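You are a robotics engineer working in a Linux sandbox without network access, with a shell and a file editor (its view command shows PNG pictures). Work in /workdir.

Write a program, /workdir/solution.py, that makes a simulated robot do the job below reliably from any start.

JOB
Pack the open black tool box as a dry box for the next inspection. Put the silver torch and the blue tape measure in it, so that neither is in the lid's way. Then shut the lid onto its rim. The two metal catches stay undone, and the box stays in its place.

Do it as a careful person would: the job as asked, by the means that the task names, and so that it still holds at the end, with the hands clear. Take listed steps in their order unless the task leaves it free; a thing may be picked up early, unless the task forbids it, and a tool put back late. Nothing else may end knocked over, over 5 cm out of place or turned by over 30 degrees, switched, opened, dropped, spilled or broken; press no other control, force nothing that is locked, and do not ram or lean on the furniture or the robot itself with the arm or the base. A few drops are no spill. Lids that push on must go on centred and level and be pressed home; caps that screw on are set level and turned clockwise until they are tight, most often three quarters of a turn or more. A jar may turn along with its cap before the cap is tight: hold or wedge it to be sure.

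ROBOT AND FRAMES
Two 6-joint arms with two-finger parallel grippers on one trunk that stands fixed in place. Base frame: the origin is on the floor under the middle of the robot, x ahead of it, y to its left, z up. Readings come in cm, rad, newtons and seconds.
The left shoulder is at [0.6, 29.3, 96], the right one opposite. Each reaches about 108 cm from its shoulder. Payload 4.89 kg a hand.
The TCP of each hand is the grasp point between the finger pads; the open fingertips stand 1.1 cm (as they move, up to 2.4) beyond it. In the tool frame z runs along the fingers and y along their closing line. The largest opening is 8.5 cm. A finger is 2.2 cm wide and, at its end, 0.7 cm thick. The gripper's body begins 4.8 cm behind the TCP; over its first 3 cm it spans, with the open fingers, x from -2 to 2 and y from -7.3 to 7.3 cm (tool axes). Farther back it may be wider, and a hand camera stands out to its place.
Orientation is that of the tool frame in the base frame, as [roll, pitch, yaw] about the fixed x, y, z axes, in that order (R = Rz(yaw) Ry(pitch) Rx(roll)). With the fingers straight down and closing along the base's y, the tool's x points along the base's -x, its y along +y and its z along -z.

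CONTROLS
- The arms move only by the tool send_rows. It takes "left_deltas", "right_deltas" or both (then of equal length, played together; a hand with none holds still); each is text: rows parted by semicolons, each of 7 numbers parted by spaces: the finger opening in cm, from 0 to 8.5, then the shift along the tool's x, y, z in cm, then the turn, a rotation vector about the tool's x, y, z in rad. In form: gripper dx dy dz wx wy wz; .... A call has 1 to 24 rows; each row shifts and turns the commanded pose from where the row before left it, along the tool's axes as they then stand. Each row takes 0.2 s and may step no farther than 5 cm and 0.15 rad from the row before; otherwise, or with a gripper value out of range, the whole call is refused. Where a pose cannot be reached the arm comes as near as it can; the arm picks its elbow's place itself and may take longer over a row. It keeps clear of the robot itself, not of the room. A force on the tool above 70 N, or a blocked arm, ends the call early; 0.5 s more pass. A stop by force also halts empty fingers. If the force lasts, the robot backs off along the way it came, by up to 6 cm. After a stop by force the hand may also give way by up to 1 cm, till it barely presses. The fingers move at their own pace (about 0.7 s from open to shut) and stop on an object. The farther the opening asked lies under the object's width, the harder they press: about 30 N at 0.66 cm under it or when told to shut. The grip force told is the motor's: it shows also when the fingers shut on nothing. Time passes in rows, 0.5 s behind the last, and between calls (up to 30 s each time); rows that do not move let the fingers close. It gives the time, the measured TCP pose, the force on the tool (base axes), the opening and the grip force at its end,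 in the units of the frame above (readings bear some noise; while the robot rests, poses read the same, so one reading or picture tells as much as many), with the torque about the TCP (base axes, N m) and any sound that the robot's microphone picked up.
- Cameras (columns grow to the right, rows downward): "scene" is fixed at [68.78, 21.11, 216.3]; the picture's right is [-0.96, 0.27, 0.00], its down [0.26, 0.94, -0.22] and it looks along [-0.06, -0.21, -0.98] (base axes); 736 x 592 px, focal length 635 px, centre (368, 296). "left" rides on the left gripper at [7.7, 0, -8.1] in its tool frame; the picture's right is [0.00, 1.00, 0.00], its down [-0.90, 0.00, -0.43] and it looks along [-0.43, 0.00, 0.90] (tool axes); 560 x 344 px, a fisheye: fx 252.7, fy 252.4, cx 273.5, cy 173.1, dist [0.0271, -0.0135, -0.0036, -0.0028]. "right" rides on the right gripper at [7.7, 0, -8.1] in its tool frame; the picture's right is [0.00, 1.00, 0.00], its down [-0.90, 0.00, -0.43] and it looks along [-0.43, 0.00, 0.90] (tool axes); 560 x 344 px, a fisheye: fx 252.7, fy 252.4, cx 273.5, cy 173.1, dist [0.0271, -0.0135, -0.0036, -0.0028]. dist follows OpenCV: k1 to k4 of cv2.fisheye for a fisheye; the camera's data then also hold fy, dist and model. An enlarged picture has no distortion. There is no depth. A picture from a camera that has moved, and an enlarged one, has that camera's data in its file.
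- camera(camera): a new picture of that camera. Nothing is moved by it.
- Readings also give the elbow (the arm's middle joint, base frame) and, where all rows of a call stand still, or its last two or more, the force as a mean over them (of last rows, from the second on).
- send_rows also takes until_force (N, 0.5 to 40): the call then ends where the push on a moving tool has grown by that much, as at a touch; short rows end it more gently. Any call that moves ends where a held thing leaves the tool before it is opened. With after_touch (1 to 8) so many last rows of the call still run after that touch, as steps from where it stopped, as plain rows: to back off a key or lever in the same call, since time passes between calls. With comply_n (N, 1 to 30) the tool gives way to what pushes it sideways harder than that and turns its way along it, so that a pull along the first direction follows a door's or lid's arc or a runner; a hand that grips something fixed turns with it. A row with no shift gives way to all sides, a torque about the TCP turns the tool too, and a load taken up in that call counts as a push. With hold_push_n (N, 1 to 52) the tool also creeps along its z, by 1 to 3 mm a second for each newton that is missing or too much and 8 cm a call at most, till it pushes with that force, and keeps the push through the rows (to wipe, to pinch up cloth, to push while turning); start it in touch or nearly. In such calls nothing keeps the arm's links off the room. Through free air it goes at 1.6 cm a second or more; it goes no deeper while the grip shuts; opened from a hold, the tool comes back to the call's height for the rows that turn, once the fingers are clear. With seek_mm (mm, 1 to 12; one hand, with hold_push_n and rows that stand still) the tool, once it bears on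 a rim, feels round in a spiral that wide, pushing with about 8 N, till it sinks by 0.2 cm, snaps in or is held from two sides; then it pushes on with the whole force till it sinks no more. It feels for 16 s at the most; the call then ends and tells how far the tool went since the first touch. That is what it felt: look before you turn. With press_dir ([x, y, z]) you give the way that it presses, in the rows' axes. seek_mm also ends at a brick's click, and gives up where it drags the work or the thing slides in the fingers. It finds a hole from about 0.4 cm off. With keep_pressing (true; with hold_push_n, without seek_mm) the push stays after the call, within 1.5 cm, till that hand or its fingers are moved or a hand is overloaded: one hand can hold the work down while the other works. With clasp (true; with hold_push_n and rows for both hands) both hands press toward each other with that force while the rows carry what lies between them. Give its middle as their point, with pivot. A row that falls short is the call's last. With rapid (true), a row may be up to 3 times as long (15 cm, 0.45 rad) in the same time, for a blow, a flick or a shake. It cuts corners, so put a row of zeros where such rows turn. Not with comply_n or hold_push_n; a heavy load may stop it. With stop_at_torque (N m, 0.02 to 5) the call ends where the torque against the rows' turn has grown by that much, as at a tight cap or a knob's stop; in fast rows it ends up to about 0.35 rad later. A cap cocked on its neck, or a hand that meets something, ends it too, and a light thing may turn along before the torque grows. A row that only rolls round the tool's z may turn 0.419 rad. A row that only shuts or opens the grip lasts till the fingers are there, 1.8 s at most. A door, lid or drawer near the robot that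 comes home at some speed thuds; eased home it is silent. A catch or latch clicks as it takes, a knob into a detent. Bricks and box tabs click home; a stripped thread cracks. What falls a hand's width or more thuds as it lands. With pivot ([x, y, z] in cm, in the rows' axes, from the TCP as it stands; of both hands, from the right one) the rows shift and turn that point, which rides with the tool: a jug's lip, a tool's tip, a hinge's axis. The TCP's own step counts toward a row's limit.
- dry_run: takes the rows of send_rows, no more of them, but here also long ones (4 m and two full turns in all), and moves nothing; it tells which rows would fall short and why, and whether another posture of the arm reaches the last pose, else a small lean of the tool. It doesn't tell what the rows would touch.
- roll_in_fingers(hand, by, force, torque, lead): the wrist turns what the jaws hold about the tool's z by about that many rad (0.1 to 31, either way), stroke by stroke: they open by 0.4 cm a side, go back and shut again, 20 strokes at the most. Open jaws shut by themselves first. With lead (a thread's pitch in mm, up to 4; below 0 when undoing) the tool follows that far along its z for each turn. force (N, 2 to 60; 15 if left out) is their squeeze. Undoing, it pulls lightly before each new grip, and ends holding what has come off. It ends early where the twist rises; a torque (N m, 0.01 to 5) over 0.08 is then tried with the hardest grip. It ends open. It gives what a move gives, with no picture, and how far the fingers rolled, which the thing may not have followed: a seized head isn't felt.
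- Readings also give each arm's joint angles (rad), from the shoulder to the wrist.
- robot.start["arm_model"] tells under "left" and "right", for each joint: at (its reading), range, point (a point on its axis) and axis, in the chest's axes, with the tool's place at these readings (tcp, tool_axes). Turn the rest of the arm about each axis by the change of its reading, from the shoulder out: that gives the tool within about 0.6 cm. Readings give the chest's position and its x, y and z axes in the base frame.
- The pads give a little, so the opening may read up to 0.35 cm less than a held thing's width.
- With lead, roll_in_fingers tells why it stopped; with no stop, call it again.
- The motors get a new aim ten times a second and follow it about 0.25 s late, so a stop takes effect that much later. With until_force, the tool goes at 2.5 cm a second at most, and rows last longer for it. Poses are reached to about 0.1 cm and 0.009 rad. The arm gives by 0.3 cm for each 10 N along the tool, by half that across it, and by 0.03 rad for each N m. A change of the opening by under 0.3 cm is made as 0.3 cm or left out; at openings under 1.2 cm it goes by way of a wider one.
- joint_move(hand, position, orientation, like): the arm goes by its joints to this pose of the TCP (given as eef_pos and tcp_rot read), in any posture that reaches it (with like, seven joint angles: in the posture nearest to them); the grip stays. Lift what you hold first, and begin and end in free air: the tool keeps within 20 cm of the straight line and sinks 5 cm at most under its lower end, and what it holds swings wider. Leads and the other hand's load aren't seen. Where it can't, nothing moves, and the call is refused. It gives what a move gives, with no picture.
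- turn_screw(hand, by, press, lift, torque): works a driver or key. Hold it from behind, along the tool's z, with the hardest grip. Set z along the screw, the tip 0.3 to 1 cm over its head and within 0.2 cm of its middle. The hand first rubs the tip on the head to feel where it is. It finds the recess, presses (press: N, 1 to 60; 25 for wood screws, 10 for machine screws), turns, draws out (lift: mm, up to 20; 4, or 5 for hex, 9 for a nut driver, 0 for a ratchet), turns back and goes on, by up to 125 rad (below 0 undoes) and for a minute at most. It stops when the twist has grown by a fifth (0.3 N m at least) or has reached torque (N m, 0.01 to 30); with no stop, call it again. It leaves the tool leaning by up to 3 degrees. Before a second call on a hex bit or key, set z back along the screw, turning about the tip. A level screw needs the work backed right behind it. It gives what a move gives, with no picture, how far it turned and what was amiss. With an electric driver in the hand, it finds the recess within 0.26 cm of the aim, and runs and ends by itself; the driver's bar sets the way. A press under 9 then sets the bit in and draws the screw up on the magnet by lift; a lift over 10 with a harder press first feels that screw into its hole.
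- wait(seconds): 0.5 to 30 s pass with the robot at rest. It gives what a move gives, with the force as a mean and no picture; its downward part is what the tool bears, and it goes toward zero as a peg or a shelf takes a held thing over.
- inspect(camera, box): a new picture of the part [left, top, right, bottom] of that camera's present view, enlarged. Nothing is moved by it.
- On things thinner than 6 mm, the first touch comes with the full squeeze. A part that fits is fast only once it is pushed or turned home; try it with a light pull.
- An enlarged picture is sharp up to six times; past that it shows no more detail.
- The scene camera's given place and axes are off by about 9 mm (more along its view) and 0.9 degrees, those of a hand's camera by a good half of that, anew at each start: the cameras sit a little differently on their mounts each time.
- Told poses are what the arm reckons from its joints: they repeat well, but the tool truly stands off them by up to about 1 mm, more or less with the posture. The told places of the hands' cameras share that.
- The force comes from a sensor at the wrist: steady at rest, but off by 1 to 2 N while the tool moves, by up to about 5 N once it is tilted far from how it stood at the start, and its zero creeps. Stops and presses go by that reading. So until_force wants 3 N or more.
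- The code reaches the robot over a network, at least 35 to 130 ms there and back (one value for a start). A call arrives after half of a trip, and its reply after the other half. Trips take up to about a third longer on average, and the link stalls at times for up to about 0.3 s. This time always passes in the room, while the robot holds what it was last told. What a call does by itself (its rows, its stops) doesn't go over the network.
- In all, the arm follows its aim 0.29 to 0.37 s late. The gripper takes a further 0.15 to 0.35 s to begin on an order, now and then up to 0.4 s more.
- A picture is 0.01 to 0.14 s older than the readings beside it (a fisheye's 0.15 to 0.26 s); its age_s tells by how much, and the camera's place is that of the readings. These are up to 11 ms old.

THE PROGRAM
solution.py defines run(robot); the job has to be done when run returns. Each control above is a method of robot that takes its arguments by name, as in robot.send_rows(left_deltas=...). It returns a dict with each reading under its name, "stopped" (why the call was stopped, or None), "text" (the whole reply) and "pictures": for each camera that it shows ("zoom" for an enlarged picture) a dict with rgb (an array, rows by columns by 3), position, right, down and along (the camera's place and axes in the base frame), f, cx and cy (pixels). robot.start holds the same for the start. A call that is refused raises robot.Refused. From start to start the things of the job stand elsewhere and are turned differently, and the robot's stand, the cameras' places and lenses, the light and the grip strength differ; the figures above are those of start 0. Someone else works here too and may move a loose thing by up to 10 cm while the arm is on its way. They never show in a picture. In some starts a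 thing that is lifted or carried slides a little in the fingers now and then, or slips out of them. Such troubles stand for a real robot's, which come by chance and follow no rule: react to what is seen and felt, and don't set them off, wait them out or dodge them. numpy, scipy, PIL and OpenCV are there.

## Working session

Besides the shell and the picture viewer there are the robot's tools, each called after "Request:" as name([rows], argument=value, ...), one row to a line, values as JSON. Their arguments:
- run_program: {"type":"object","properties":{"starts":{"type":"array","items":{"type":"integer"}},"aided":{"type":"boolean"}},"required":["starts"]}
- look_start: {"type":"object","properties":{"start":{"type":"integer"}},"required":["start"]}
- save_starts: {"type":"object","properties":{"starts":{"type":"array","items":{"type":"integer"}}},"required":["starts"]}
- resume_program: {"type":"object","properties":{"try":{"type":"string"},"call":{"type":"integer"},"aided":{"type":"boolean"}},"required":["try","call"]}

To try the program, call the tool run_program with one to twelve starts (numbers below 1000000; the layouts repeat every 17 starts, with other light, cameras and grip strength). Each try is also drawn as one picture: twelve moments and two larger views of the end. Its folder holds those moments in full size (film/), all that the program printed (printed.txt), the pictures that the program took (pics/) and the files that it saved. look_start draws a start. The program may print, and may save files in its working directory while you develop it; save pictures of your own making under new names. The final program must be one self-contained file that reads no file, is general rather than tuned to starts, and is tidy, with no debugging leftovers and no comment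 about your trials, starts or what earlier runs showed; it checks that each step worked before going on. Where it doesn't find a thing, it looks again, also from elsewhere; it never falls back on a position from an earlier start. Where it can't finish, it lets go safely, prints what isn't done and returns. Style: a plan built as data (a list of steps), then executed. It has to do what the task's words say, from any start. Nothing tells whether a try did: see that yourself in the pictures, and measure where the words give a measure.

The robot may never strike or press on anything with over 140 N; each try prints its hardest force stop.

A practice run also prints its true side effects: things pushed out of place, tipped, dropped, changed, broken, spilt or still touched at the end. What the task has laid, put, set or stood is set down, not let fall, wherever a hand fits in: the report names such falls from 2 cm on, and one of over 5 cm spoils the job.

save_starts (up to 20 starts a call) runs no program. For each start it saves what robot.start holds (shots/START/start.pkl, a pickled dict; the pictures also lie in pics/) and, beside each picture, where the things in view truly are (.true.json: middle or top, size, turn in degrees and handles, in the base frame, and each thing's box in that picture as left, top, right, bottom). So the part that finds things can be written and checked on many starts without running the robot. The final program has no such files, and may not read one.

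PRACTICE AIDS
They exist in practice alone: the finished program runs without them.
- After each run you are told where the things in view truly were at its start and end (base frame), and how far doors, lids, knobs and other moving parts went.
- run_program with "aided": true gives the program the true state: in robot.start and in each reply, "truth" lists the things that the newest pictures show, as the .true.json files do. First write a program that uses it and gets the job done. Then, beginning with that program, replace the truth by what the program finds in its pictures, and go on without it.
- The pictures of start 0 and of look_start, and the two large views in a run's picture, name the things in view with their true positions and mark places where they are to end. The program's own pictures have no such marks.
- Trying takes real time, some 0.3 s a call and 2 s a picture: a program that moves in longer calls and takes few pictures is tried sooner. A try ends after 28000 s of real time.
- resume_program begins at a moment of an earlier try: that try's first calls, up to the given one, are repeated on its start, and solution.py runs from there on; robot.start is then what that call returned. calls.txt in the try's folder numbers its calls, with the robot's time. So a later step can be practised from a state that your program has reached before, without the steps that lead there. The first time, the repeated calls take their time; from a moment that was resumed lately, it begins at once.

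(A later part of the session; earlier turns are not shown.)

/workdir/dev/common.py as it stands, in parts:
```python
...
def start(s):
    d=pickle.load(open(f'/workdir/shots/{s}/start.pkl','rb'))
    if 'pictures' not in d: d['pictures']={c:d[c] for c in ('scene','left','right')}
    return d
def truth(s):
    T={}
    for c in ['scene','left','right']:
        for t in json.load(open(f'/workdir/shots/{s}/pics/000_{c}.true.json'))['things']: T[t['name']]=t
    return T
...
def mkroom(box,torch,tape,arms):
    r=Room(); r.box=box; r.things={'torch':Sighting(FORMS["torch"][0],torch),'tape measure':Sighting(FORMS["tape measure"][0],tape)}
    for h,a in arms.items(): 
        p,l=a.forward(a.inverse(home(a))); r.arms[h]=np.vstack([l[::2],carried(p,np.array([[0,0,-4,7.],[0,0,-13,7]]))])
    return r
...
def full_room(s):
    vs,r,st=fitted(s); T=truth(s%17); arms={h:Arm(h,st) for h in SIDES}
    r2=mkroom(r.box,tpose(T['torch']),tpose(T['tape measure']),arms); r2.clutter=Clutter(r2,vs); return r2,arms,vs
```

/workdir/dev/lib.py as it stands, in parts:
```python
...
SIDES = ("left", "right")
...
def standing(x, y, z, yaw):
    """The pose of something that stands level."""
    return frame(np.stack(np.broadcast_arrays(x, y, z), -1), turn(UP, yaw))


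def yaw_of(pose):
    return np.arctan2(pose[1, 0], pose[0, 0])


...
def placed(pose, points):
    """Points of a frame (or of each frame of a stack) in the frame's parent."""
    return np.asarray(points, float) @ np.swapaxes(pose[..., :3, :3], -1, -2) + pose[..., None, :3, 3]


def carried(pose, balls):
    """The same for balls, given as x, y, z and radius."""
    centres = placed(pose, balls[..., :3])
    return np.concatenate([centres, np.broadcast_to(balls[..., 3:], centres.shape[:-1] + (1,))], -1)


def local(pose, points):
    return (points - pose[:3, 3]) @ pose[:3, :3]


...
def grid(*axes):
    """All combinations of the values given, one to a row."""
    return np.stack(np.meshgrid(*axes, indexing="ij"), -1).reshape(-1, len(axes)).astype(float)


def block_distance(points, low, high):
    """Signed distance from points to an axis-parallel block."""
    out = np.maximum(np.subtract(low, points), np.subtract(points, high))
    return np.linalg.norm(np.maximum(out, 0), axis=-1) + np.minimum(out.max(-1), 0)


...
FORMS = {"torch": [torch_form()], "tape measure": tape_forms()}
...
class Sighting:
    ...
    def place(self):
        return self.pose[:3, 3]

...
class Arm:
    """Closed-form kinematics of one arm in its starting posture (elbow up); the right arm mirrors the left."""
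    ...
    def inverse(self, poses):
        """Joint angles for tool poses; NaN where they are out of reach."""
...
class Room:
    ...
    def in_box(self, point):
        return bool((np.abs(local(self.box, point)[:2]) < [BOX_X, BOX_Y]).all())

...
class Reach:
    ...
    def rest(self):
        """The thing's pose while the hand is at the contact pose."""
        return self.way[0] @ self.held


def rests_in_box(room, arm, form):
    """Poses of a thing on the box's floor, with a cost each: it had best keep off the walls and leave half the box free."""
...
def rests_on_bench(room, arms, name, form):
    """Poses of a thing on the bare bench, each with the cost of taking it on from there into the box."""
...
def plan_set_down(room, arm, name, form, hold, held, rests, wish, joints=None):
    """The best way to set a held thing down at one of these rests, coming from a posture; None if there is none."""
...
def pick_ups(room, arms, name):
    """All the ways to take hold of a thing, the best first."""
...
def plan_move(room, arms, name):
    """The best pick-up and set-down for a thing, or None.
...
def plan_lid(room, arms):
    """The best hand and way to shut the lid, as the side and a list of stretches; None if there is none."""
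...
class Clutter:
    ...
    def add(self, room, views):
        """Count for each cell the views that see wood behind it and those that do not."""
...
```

```bash
cd /workdir/runs; for s in 41 43 44 50; do echo "== $s"; grep -v "^#[0-9]* Done" 016_start$s/trace.txt | cut -c1-130; done
```

```text
== 41
#25 measure_box [74.54 10.29 93.02] 96.5 0.83
#31 spot torc [ 62.6 -29.6  93. ] yaw 161 form 0 off 0.1 score 0.86
#38 spot tape [76.8 43.6 93. ] yaw 11 form 0 off 0.2 score 0.61
#38 plan_move tape left hold 1 cost 0.76+0.30 to [71.9 16.  93.4]
#43 spot tape [76.8 43.8 93. ] yaw 13 form 0 off 0.1 score 0.66
#46 spot tape [76.8 43.8 93. ] yaw 13 form 0 off 0.0 score 0.87
#47 take True width 7.20
#56 set_down True off [0.06 0.06 0.39]
#60 spot tape [71.9 16.2 93.4] yaw 141 form 0 off 0.2 score 0.72
#60 plan_move torch NONE
#71 spot torc [ 62.8 -29.5  93. ] yaw 161 form 0 off 0.4 score 0.86
#71 plan_move torch NONE
#82 spot torc [ 62.8 -29.5  93. ] yaw 161 form 0 off 0.4 score 0.85
#82 plan_move torch NONE
#93 spot torc [ 62.8 -29.5  93. ] yaw 161 form 0 off 0.4 score 0.86
#93 plan_move torch NONE
#104 spot torc [ 62.8 -29.5  93. ] yaw 161 form 0 off 0.4 score 0.86
#104 plan_move torch NONE
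#115 spot torc [ 62.8 -29.5  93. ] yaw 161 form 0 off 0.4 score 0.86
#115 plan_move torch NONE
#126 spot torc [ 62.8 -29.5  93. ] yaw 161 form 0 off 0.4 score 0.85
#126 plan_move torch NONE
#137 spot torc [ 62.8 -29.5  93. ] yaw 161 form 0 off 0.4 score 0.86
#137 plan_move torch NONE
#148 spot torc [ 62.8 -29.5  93. ] yaw 161 form 0 off 0.4 score 0.85
#148 plan_move torch NONE
#159 spot torc [ 62.8 -29.5  93. ] yaw 161 form 0 off 0.4 score 0.85
#159 plan_move torc right hold 0 cost 0.68+2.58 to [74.9  7.3 93.4]
#163 spot torc [ 62.8 -29.5  93. ] yaw 161 form 0 off 0.0 score 0.83
#166 spot torc [ 62.8 -29.7  93. ] yaw 161 form 0 off 0.2 score 0.82
#167 take True width 2.88
#175 set_down True off [-0.04  0.01 -0.05]
#179 spot torc [74.8  7.5 93.4] yaw 156 form 0 off 0.2 score 1.02
#184 spot torc [74.7  7.3 93.4] yaw 156 form 0 off 0.2 score 1.03
#187 spot tape [71.9 16.2 93.4] yaw 143 form 0 off 0.0 score 0.89
#187 plan_lid left pinch
#194 follow None F [-2.9, 0.9, 2.9] w 3.20 lid [105.0]
#201 follow None F [4.7, -1.8, 1.8] w 1.34 lid [7.8]
#202 follow None F [2.4, -4.0, 0.7] w 1.34 lid [-0.0]
#204 follow None F [-0.5, -0.5, 0.0] w 3.20 lid [-0.0]
#208 measure_lid 0 shift [-0.11  0.13] support 1.00
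#217 measure_lid 0 shift [-0.14  0.07] support 0.99
== 43
#26 measure_box [68.42 -8.03 92.95] 176.6 0.85
#32 spot torc [ 59.7 -29.   93. ] yaw 19 form 0 off 0.2 score 0.74
#39 spot tape [76.8 16.4 93. ] yaw -58 form 0 off 0.3 score 0.61
#39 plan_move tape left hold 0 cost 0.00+0.22 to [59.3 -9.5 93.4]
#43 spot tape [77.  16.6 93. ] yaw -58 form 0 off 0.3 score 0.66
#46 spot tape [77.4 16.1 93. ] yaw -80 form 0 off 0.6 score 0.50
#47 take True width 3.20
#55 set_down True off [ 0.04 -0.06  0.  ]
#59 spot tape [59.5 -9.5 93.4] yaw -62 form 0 off 0.1 score 1.04
#59 plan_move torc right hold 0 cost 0.60+0.79 to [65. 28. 93.]
#65 spot torc [ 60.8 -28.4  93. ] yaw 19 form 0 off 1.3 score 0.52
#68 spot torc [ 60.1 -28.4  93. ] yaw 22 form 0 off 0.7 score 0.51
#69 take True width 2.92
#78 set_down True off [ 0.02 -0.09 -0.09]
#82 spot torc [65.  28.2 93. ] yaw 60 form 0 off 0.2 score 0.88
#82 plan_move torc left hold 0 cost 0.02+0.43 to [74.4 -8.4 93.4]
#88 spot torc [65.  28.5 93. ] yaw 60 form 0 off 0.3 score 0.85
#91 spot torc [65.3 29.3 93. ] yaw 60 form 0 off 0.9 score 0.80
#92 take True width 3.00
#100 set_down True off [0.11 0.01 0.02]
#104 spot torc [75.8 -8.2 93.4] yaw 176 form 0 off 1.4 score 0.82
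#110 spot torc [74.3 -8.2 93.4] yaw -4 form 0 off 1.5 score 1.02
#113 spot tape [59.3 -9.6 93.4] yaw -62 form 0 off 0.2 score 1.15
#113 plan_lid right pinch
#120 follow None F [-0.7, 1.4, 0.0] w 3.28 lid [105.0]
#127 follow None F [3.8, 2.0, -4.1] w 1.36 lid [8.1]
#128 follow None F [4.6, 0.1, -5.7] w 1.36 lid [0.2]
#130 follow None F [0.3, 0.0, 0.0] w 3.24 lid [-0.0]
#134 measure_lid 0 shift [-0.1  -0.08] support 0.58
#143 measure_lid 0 shift [-0.07 -0.05] support 0.77
== 44
#25 measure_box [60.79 10.42 92.89] 87.5 0.75
#31 spot torc [ 66.9 -40.9  92.9] yaw 105 form 0 off 0.4 score 0.80
#38 spot tape [66.2 39.2 92.9] yaw -152 form 0 off 0.4 score 0.87
#38 plan_move torc right hold 0 cost 0.05+0.49 to [60.5  4.4 93.3]
#43 spot torc [ 66.7 -41.   92.9] yaw 105 form 0 off 0.2 score 0.77
#44 follow stopped in row 4 ( F [0.7, -0.3, 0.7] w 5.63 lid [105.0]
#44 take False width 5.63
#56 spot torc [ 60.5 -39.5  92.9] yaw 111 form 0 off 0.2 score 0.84
#56 plan_move torc right hold 0 cost 0.05+0.54 to [60.5  4.4 93.3]
#60 spot torc [ 60.3 -39.8  92.9] yaw 111 form 0 off 0.4 score 0.78
#63 spot torc [ 59.  -36.4  92.9] yaw -64 form 0 off 3.6 score 0.57
#64 take True width 2.96
#72 set_down True off [ 0.12 -0.03  0.  ]
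#76 spot torc [60.7  4.5 93.3] yaw 69 form 0 off 0.2 score 0.87
#76 plan_move tape left hold 0 cost 0.02+0.24 to [61.2 19.4 93.3]
#81 spot tape [66.  39.2 92.9] yaw -150 form 0 off 0.1 score 0.74
#84 spot tape [66.4 39.2 92.9] yaw 113 form 0 off 0.3 score 0.80
#85 take True width 3.19
#93 set_down True off [ 0.08 -0.02 -0.01]
#97 spot tape [61.2 19.4 93.3] yaw -137 form 0 off 0.0 score 1.26
#100 spot torc [60.7  4.7 93.3] yaw 71 form 0 off 0.2 score 0.97
#103 spot tape [61.2 19.4 93.3] yaw -137 form 0 off 0.0 score 1.42
#103 plan_lid left pinch
#109 follow None F [-0.5, -0.7, -0.6] w 3.25 lid [105.0]
#116 follow None F [6.1, -1.8, 2.1] w 1.36 lid [6.7]
#117 follow stopped in row 19  F [0.3, 0.5, 0.6] w 1.36 lid [-0.0]
#119 follow None F [1.4, 0.8, -0.7] w 3.19 lid [-0.0]
#123 measure_lid 0 shift [-0.28  0.09] support 0.54
#132 measure_lid 0 shift [-0.3   0.17] support 0.70
== 50
#26 measure_box [67.86  3.41 93.13] -7.0 0.79
#32 spot torc [ 72.5 -29.2  93.1] yaw 83 form 0 off 0.7 score 0.84
#39 spot tape [73.8 29.8 93.1] yaw 137 form 0 off 0.0 score 0.65
#39 plan_move torc right hold 0 cost 0.37+0.47 to [62.1  6.1 93.5]
#44 spot torc [ 73.  -29.2  93.1] yaw 81 form 0 off 0.5 score 0.83
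#47 spot torc [ 73.2 -29.2  93.1] yaw 81 form 0 off 0.2 score 0.82
#48 take True width 2.88
#56 set_down True off [ 0.02  0.08 -0.05]
#60 spot torc [62.3  6.1 93.5] yaw -169 form 0 off 0.1 score 0.69
#60 plan_move tape left hold 0 cost 0.10+0.52 to [ 61.5 -28.   93.1]
#66 spot tape [74.  29.6 93.1] yaw 135 form 0 off 0.3 score 0.92
#69 spot tape [74.5 29.8 93.1] yaw 151 form 0 off 0.5 score 1.20
#70 take True width 3.19
#79 set_down True off [ 0.03 -0.06  0.02]
#83 spot tape [ 61.5 -27.8  93.1] yaw 83 form 0 off 0.1 score 0.83
#83 plan_move tape right hold 0 cost 0.02+0.32 to [76.5  0.3 93.5]
#89 spot tape [ 61.5 -27.8  93.1] yaw 92 form 0 off 0.0 score 0.66
#92 spot tape [ 61.6 -27.5  93.1] yaw 68 form 0 off 0.4 score 0.54
#93 take True width 3.19
#101 set_down True off [-0.04  0.01  0.06]
#105 spot tape [76.5  0.3 93.5] yaw 143 form 0 off 0.0 score 0.99
#110 spot torc [62.2  5.9 93.5] yaw -169 form 0 off 0.2 score 0.89
#113 spot tape [76.5  0.3 93.5] yaw 143 form 0 off 0.0 score 1.38
#113 plan_lid left pinch
#120 follow None F [3.6, 2.5, 4.5] w 3.23 lid [105.0]
#127 follow None F [0.3, -1.6, 0.1] w 1.36 lid [9.1]
#128 follow None F [0.4, -2.4, 3.1] w 1.36 lid [-0.0]
#130 follow None F [-0.1, 0.9, -0.5] w 3.19 lid [-0.0]
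#134 measure_lid 0 shift [-0.06  0.07] support 1.00
#143 measure_lid 0 shift [-0.05  0.02] support 0.87
```

View /workdir/runs/016_start41/film.png

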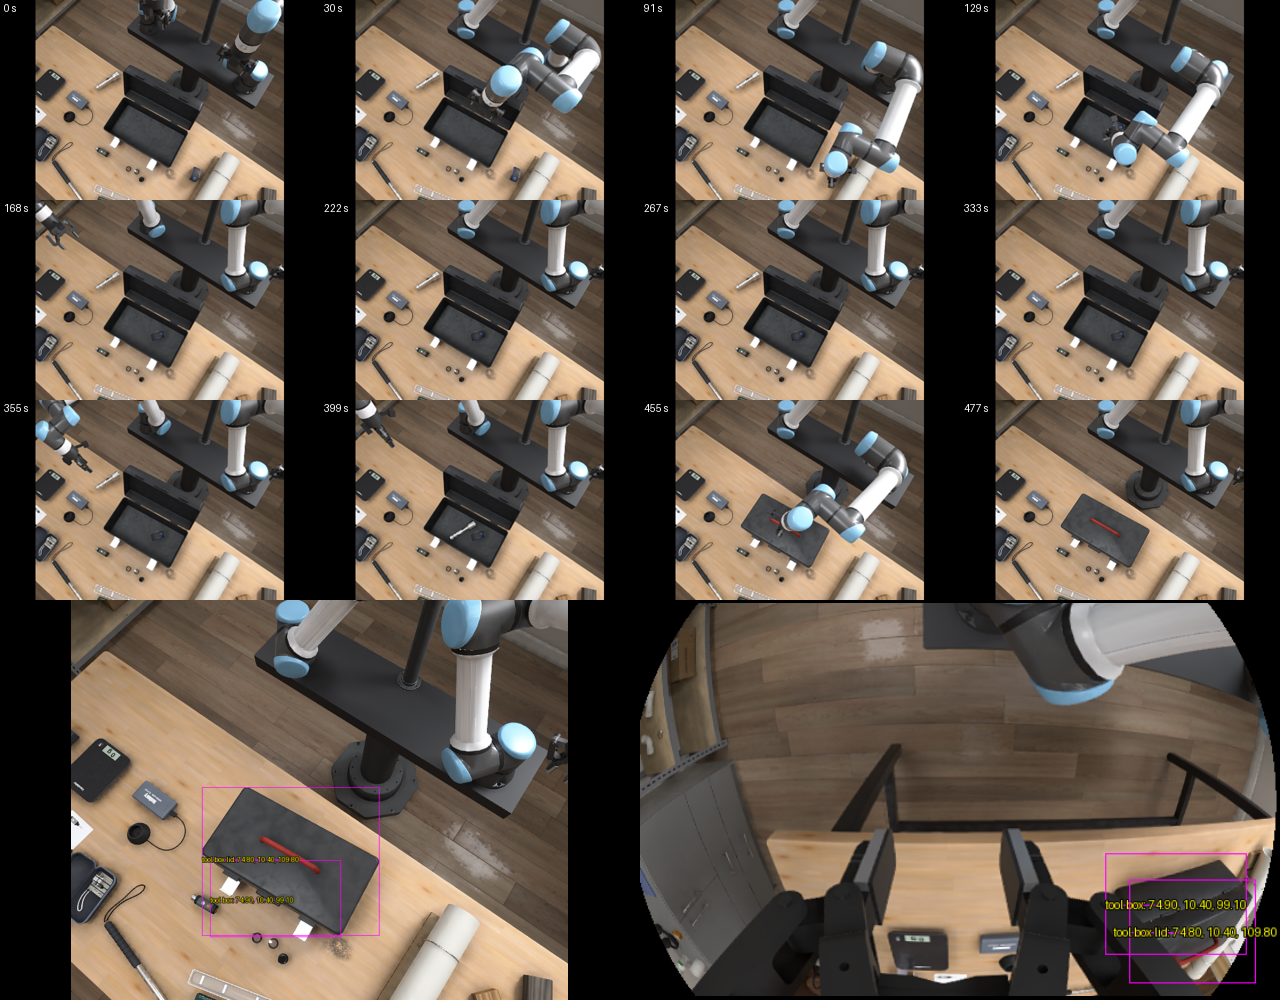

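```bash
cd /workdir/dev; cat > t21.py <<'E'
from common import *
for s in range(17):
    T=truth(s); r,arms,vs=full_room(s+17); b=r.box
    f=lambda n:'%s %4.0f loc %s'%(np.round(T[n]['centre'][:2]),T[n]['yaw'],local(b,np.array(T[n]['centre']))[:2].round())
    print(s,b[:2,3].round(),'%4.0f'%np.degrees(yaw_of(b)),'| torch',f('torch'),'| tape',f('tape measure'),'edge',r.clutter.edge,'base',arms['left'].base)
E
python3 t21.py
```

```text
0 [73. -3.]  -88 | torch [ 71. -37.]  143 loc [34. -3.] | tape [62. 37.]  -46 loc [-40. -10.] edge [57.  0.] base [ 6.   41.98 95.99]
1 [67. -8.]  -14 | torch [ 64. -52.]  121 loc [  8. -44.] | tape [72. 28.]   34 loc [-4. 36.] edge [50.5  -0.02] base [ 6.   42.01 96.  ]
2 [70.  6.] -103 | torch [ 58. -48.]   63 loc [56. -0.] | tape [57. 43.]   88 loc [-33. -22.] edge [46.5  0. ] base [ 6.   41.99 96.  ]
3 [68.  2.]  -90 | torch [ 60. -24.]   19 loc [26. -7.] | tape [74. 31.]  -65 loc [-29.   6.] edge [51.  0.] base [ 5.98 42.   95.99]
4 [72.  7.] -174 | torch [ 74. -50.]   83 loc [ 3. 56.] | tape [71. 31.]   19 loc [ -2. -24.] edge [57.  0.] base [ 5.99 42.   96.01]
5 [70. -4.]    8 | torch [ 65. -26.]   17 loc [ -8. -21.] | tape [75. 35.] -165 loc [10. 38.] edge [51.  0.] base [ 6.   42.02 95.99]
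6 [74. -1.]  -73 | torch [ 73. -45.]  146 loc [ 42. -14.] | tape [82. 28.]    5 loc [-26.  16.] edge [57.  0.] base [ 6.01 42.   96.01]
7 [75. 10.]   97 | torch [ 63. -30.]  161 loc [-38.  16.] | tape [77. 44.]   13 loc [33. -6.] edge [51.  0.] base [ 6.01 41.99 96.  ]
8 [69. -1.]  -40 | torch [ 62. -56.]  -34 loc [ 31. -46.] | tape [57. 32.] -133 loc [-30.  17.] edge [51.5  0. ] base [ 6.   42.   96.01]
9 [68. -8.]  177 | torch [ 60. -29.]   19 loc [ 7. 21.] | tape [77. 17.]  -58 loc [ -7. -25.] edge [51.  0.] base [ 6.   41.99 96.01]
10 [61. 10.]   87 | torch [ 67. -41.]  105 loc [-51.  -8.] | tape [66. 39.] -152 loc [29. -4.] edge [52.  0.] base [ 6.01 42.01 96.01]
11 [63. -3.] -121 | torch [ 64. -40.]   78 loc [32. 19.] | tape [65. 25.]  -94 loc [-25. -13.] edge [46.5  0. ] base [ 5.99 42.   95.99]
12 [60.  7.]  -86 | torch [ 64. -45.]    1 loc [52.  1.] | tape [63. 37.]  118 loc [-30.   5.] edge [46.5  0. ] base [ 6.01 42.   95.99]
13 [70. -1.]  -96 | torch [ 64. -46.]    7 loc [45. -1.] | tape [66. 27.]  -69 loc [-28.  -7.] edge [51.  0.] base [ 6.   42.01 96.  ]
14 [71.  1.]  -75 | torch [ 59. -40.]  178 loc [ 37. -22.] | tape [54. 36.]  -59 loc [-38.  -8.] edge [46.5  0. ] base [ 5.99 42.01 96.  ]
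15 [76.  2.]  -94 | torch [ 72. -25.] -171 loc [27. -2.] | tape [59. 41.]   50 loc [-39. -19.] edge [51.5  0. ] base [ 6.   41.99 96.02]
16 [68.  3.]   -7 | torch [ 73. -29.]   81 loc [  9. -32.] | tape [74. 30.]  139 loc [ 3. 27.] edge [51.  0.] base [ 6.01 42.   95.99]
```

```bash
cd /workdir/dev; cat >> common.py <<'E'
class FakeClutter:
    def __init__(s,edge): s.e=edge
    def inland(s,p): return p[...,0]-s.e
    def distance(s,p): return np.minimum(block_distance(p,[58,47.5,0],[125,60.5,105]),block_distance(p,[88,-70,0],[130,70,96]))
    def bare_round(s,p): return np.minimum(np.minimum(s.inland(p)-1.5,86-p[...,0]),np.minimum(46-p[...,1],62+p[...,1]))
def random_room(seed,arms):
    g=np.random.default_rng(seed)
    while True:
        box=standing(g.uniform(60,76),g.uniform(-10,10),93,g.uniform(-np.pi,np.pi))
        edge=g.choice([46.5,51,57])
        if placed(box,grid([-20,20],[-10.4,10.4],[0]))[:,0].min()>edge-2: break
    def free(p,balls):
        l=local(box,carried(p,balls)[:,:3]); return block_distance(l[:,:2],[-20,-15.5],[20,17]).min()>6 and carried(p,balls)[:,0].min()>edge+2.5
    while True:
        torch=standing(g.uniform(57,76),g.uniform(-56,-22),93,g.uniform(-3.14,3.14))
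        if free(torch,FORMS['torch'][0].balls): break
    while True:
        tape=standing(g.uniform(54,82),g.uniform(16,43),93,g.uniform(-3.14,3.14))
        if free(tape,FORMS['tape measure'][0].balls): break
    r=mkroom(box,torch,tape,arms); r.clutter=FakeClutter(edge); return r
E
cat > t22.py <<'E'
from common import *
st=start(0); arms={h:Arm(h,st) for h in SIDES}
for seed in map(int,sys.argv[1:]):
    r=random_room(seed,arms); line='%d box %s %4.0f'%(seed,r.box[:2,3].round(),np.degrees(yaw_of(r.box))); t=time.time()
    waiting=sorted(FORMS,key=lambda n:local(r.box,r.things[n].place)[1])
    for k in range(6):
        if not waiting: break
        for name in waiting:
            mv=plan_move(r,arms,name)
            if mv: break
        if mv is None: line+=' | NONE '+str(waiting); break
        p,d=mv; r.things[name]=Sighting(r.things[name].form,d.rest); inb=r.in_box(d.rest[:3,3])
        line+=' | %s %s %.1f+%.1f %s'%(name[:4],p.side[0],p.cost,d.cost,'' if inb else 'stage')
        if inb: waiting.remove(name)
    pl=plan_lid(r,arms)
    print(line,'| lid',pl and (pl[0][0],pl[1][1].kind),'%.0fs'%(time.time()-t),flush=True)
E
(OMP_NUM_THREADS=1 timeout 550 python3 t22.py $(seq 0 29) > /tmp/a.txt & OMP_NUM_THREADS=1 timeout 550 python3 t22.py $(seq 30 59) > /tmp/b.txt; wait); cat /tmp/a.txt /tmp/b.txt
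```

```text
0 box [70. -5.] -165 | tape l 0.0+0.5  | torc r 0.0+0.6 stage | torc l 0.0+0.4  | lid ('r', 'pinch') 5s
1 box [63. -5.]   90 | tape l 0.0+0.4  | torc r 0.1+0.4  | lid ('r', 'pinch') 3s
2 box [70.  5.] -112 | tape l 0.0+0.1  | torc r 0.0+0.5  | lid ('l', 'hook') 1s
3 box [72.  9.]  -78 | torc r 0.0+0.5  | tape l 0.0+0.1  | lid ('l', 'hook') 1s
4 box [70. -2.]  109 | tape l 0.3+0.2  | torc r 0.5+1.5  | lid ('r', 'pinch') 6s
5 box [73.  6.]    6 | torc r 0.0+0.5  | tape l 0.0+0.7 stage | tape r 0.0+0.4  | lid ('l', 'pinch') 16s
6 box [76.  3.]   63 | torc r 0.0+0.5  | tape l 0.4+1.7 stage | tape r 0.1+0.6  | lid ('r', 'pinch') 11s
7 box [70.  8.]   99 | tape l 0.2+0.3  | torc r 0.0+1.1  | lid ('l', 'pinch') 3s
8 box [64. -6.] -110 | tape l 0.0+0.2  | torc r 0.0+0.3  | lid ('l', 'hook') 2s
9 box [76.  6.]  -66 | torc r 0.0+0.4  | tape l 0.5+0.1  | lid ('l', 'hook') 2s
10 box [75. -6.]  118 | tape l 0.0+0.2  | torc r 0.2+2.1 stage | torc l 0.1+0.7  | lid ('l', 'pinch') 10s
11 box [68.  3.]  -81 | torc r 0.0+0.3  | tape l 0.0+0.2  | lid ('l', 'hook') 2s
12 box [64.  9.] -112 | tape l 0.0+0.1  | torc r 0.0+0.4  | lid ('l', 'hook') 1s
13 box [74.  7.]  112 | tape l 0.2+0.4  | NONE ['torch'] | lid ('l', 'pinch') 8s
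14 box [73. -3.]   73 | torc r 0.0+0.5  | tape l 0.6+1.5  | lid ('r', 'pinch') 6s
15 box [71.  6.]  -56 | torc r 0.0+0.4  | tape l 0.2+0.2  | lid ('l', 'hook') 2s
16 box [74. -9.]  109 | tape l 0.0+0.4  | torc r 0.1+2.3 stage | torc l 0.1+1.0  | lid ('r', 'pinch') 11s
17 box [70. -8.]  179 | tape l 0.0+0.2  | torc r 0.0+0.7 stage | torc l 0.0+0.5  | lid ('r', 'pinch') 9s
18 box [66.  4.]  -79 | torc r 0.0+0.3  | tape l 0.0+0.2  | lid ('l', 'hook') 1s
19 box [65.  4.]  101 | tape l 0.0+0.2  | torc r 0.1+0.5  | lid ('r', 'pinch') 3s
20 box [76.  4.]  -18 | torc r 0.0+0.5  | tape l 0.1+1.0  | lid ('l', 'pinch') 5s
21 box [72.  2.]   76 | torc r 0.0+0.5  | tape l 0.3+1.0  | lid ('l', 'pinch') 4s
22 box [73. -9.]   20 | torc r 0.0+0.4  | tape l 0.1+1.2 stage | tape r 0.0+0.4  | lid ('r', 'hook') 11s
23 box [71.  3.] -134 | tape l 0.0+0.2  | torc r 0.0+0.5  | lid ('l', 'hook') 2s
24 box [73.  2.] -165 | tape l 0.0+0.4  | torc r 0.0+0.8 stage | torc l 0.0+0.5  | lid ('l', 'hook') 5s
25 box [73. -8.]  -99 | tape l 0.0+0.4  | torc r 0.0+0.2  | lid ('r', 'hook') 1s
26 box [75.  5.]  156 | tape l 0.0+0.2  | torc r 0.1+1.4 stage | torc l 0.0+0.5  | lid ('l', 'hook') 6s
27 box [71. -4.] -136 | tape l 0.0+0.5  | torc r 0.1+0.7  | lid ('l', 'hook') 3s
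28 box [74.  8.]   96 | torc r 0.1+1.4  | tape l 0.0+1.5  | lid ('l', 'pinch') 8s
29 box [ 66. -10.]  -94 | torc r 0.0+0.3  | tape l 0.0+0.1  | lid ('r', 'hook') 1s
30 box [73.  7.]  -62 | torc r 0.0+0.5  | tape l 0.5+0.3  | lid ('l', 'hook') 2s
31 box [74. -9.]   62 | torc r 0.0+0.4  | tape l 0.0+1.0 stage | tape r 0.3+0.6  | lid ('r', 'pinch') 11s
32 box [71.  9.]  168 | tape l 0.0+0.2  | torc r 0.1+1.3 stage | torc l 0.0+0.5  | lid ('l', 'hook') 6s
33 box [67.  1.]  147 | tape l 0.0+0.2  | torc r 0.3+3.0 stage | torc l 0.2+0.6  | lid ('r', 'pinch') 10s
34 box [60.  7.]  -93 | torc r 0.0+0.3  | tape l 0.1+0.4  | lid ('l', 'hook') 1s
35 box [69. -8.]   64 | torc r 0.0+0.4  | NONE ['tape measure'] | lid ('r', 'pinch') 9s
36 box [71.  0.]   13 | torc r 0.0+0.4  | tape l 0.1+0.9 stage | tape r 0.0+0.5  | lid ('l', 'pinch') 14s
37 box [71. -6.]  -78 | torc r 0.0+0.4  | tape l 0.0+0.2  | lid ('r', 'hook') 1s
38 box [68. -5.]   79 | torc r 0.0+0.5  | tape l 0.0+0.3  | lid ('r', 'pinch') 3s
39 box [68.  1.] -131 | tape l 0.0+0.2  | torc r 0.0+0.5  | lid ('l', 'hook') 2s
40 box [72.  4.]  159 | tape l 0.0+0.2  | torc r 0.3+1.0 stage | torc l 0.0+0.5  | lid ('r', 'pinch') 7s
41 box [75.  5.] -135 | tape l 0.0+0.3  | torc r 0.0+0.6  | lid ('l', 'hook') 2s
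42 box [72. -1.]  129 | tape l 0.0+0.3  | torc r 0.3+2.1 stage | torc l 0.0+0.6  | lid ('r', 'pinch') 10s
43 box [70. -9.] -173 | tape l 0.0+0.4  | torc r 0.0+0.6 stage | torc l 0.0+0.4  | lid ('r', 'pinch') 7s
44 box [ 71. -10.]  107 | tape l 0.0+0.3  | torc r 0.1+2.5  | lid ('r', 'pinch') 6s
45 box [69.  1.]   95 | tape l 0.0+0.4  | torc r 0.1+0.4  | lid ('l', 'pinch') 3s
46 box [74. -8.]  -82 | torc r 0.0+0.3  | tape l 0.0+0.2  | lid ('r', 'hook') 1s
47 box [72.  5.]  -13 | torc r 0.0+0.5  | tape l 0.6+1.6  | lid ('l', 'pinch') 7s
48 box [66.  2.]    5 | torc r 0.0+0.3  | tape l 0.0+0.7 stage | tape r 0.0+0.4  | lid ('r', 'hook') 17s
49 box [ 70. -10.]   99 | tape l 0.0+0.4  | torc r 0.0+1.5  | lid ('r', 'pinch') 6s
50 box [73.  7.]   17 | torc r 0.0+0.5  | tape l 0.3+0.6 stage | tape r 0.0+0.5  | lid ('l', 'pinch') 16s
51 box [75. -4.]  -88 | torc r 0.0+0.3  | tape l 0.0+0.2  | lid ('r', 'hook') 1s
52 box [69.  9.]  -37 | torc r 0.0+0.6  | tape l 0.0+0.4  | lid ('l', 'pinch') 2s
53 box [71. 10.]   97 | tape l 0.0+0.4  | torc r 0.1+1.2  | lid ('l', 'pinch') 2s
54 box [71. -7.] -118 | tape l 0.0+0.1  | torc r 0.0+0.3  | lid ('r', 'hook') 1s
55 box [73.  7.] -101 | tape l 0.0+0.1  | torc r 0.0+0.4  | lid ('l', 'hook') 1s
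56 box [ 72. -10.]  173 | tape l 0.0+0.4  | torc r 0.0+0.7 stage | torc l 0.0+0.4  | lid ('r', 'pinch') 8s
57 box [72. -4.]  -59 | torc r 0.0+0.4  | tape l 0.0+0.3  | lid ('r', 'hook') 1s
58 box [65.  8.]  -92 | torc r 0.0+0.4  | tape l 0.2+0.1  | lid ('l', 'hook') 1s
59 box [76. -8.]  156 | tape l 0.0+0.2  | torc r 0.0+0.8 stage | torc l 0.0+0.5  | lid ('r', 'pinch') 7s
```

```bash
cd /workdir/dev; cat > t23.py <<'E'
from common import *
st=start(0); arms={h:Arm(h,st) for h in SIDES}
def explore(r,name,arms):
    form=r.things[name].form; opts=pick_ups(r,arms,name); seen=set(); res=[]; t=time.time()
    for k,p in enumerate(opts):
        key=(p.side,p.held.round(2).tobytes())
        if key in seen: continue
        seen.add(key); a=arms[p.side]
        d=plan_set_down(r,a,name,form,p.hold,p.held,*rests_in_box(r,a,form),a.inverse(p.way[0]))
        if d: res.append((round(p.cost+d.cost,2),k,len(seen),p.side,round(p.cost,2),p.held[2,:3].round(2),local(r.box,d.rest[:3,3]).round(),d.way[0][:3,2].round(2)))
    print(name,len(opts),len(seen),len(res),'%.0fs'%(time.time()-t))
    for x in sorted(res,key=lambda x:x[0])[:4]: print('   ',x)
for seed,first,second in ((13,'tape measure','torch'),(35,'torch','tape measure'),(-1,'tape measure','torch')):
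    if seed<0: r,arms,vs=full_room(24)
    else: r=random_room(seed,arms)
    print(seed,[ (n,s.place.round(),round(np.degrees(yaw_of(s.pose)))) for n,s in r.things.items()]); explore(r,second,arms)
    p,d=plan_move(r,arms,first); r.things[first]=Sighting(r.things[first].form,d.rest); print('first at',local(r.box,d.rest[:3,3]).round())
    explore(r,second,arms); print('staged',len(rests_on_bench(r,arms,second,r.things[second].form)[0]))
E
python3 t23.py
```

```text
13 [('torch', array([ 67., -52.,  93.]), 113), ('tape measure', array([69., 36., 93.]), 19)]
torch 192 122 0 11s
first at [12. -0.  0.]
torch 192 122 0 10s
staged 34
35 [('torch', array([ 60., -42.,  93.]), -60), ('tape measure', array([78., 23., 93.]), 168)]
tape measure 34 10 0 1s
first at [-6. -0.  0.]
tape measure 34 10 0 1s
staged 464
-1 [('torch', array([ 63., -30.,  93.]), 161), ('tape measure', array([77., 44., 93.]), 13)]
torch 170 109 19 7s
    (np.float64(2.03), 61, 53, 'left', np.float64(0.74), array([-0.71, -0.  , -0.71]), array([3., 2., 0.]), array([-0.28, -0.65, -0.71]))
    (np.float64(2.38), 107, 71, 'left', np.float64(1.22), array([-0.71, -0.12, -0.7 ]), array([-6.,  0.,  0.]), array([-0.17, -0.7 , -0.7 ]))
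    (np.float64(2.55), 6, 7, 'right', np.float64(0.1), array([-0.5 , -0.  , -0.87]), array([ 3., -2.,  0.]), array([-0.06,  0.5 , -0.87]))
    (np.float64(2.57), 23, 24, 'right', np.float64(0.35), array([-0.71, -0.  , -0.71]), array([6., 2., 0.]), array([-0.26,  0.66, -0.71]))
first at [6. 2. 0.]
torch 170 109 9 8s
    (np.float64(2.86), 107, 71, 'left', np.float64(1.22), array([-0.71, -0.12, -0.7 ]), array([-6.,  0.,  0.]), array([-0.17, -0.7 , -0.7 ]))
    (np.float64(3.48), 151, 92, 'left', np.float64(1.84), array([-0.71, -0.12, -0.7 ]), array([-6.,  0.,  0.]), array([-0.17, -0.7 , -0.7 ]))
    (np.float64(3.75), 50, 45, 'right', np.float64(0.68), array([ 0.26, -0.33, -0.91]), array([-6.,  0.,  0.]), array([-0.11,  0.41, -0.91]))
    (np.float64(3.97), 160, 101, 'left', np.float64(2.08), array([-0.71, -0.12, -0.7 ]), array([-6.,  0.,  0.]), array([-0.17, -0.7 , -0.7 ]))
staged 0
```

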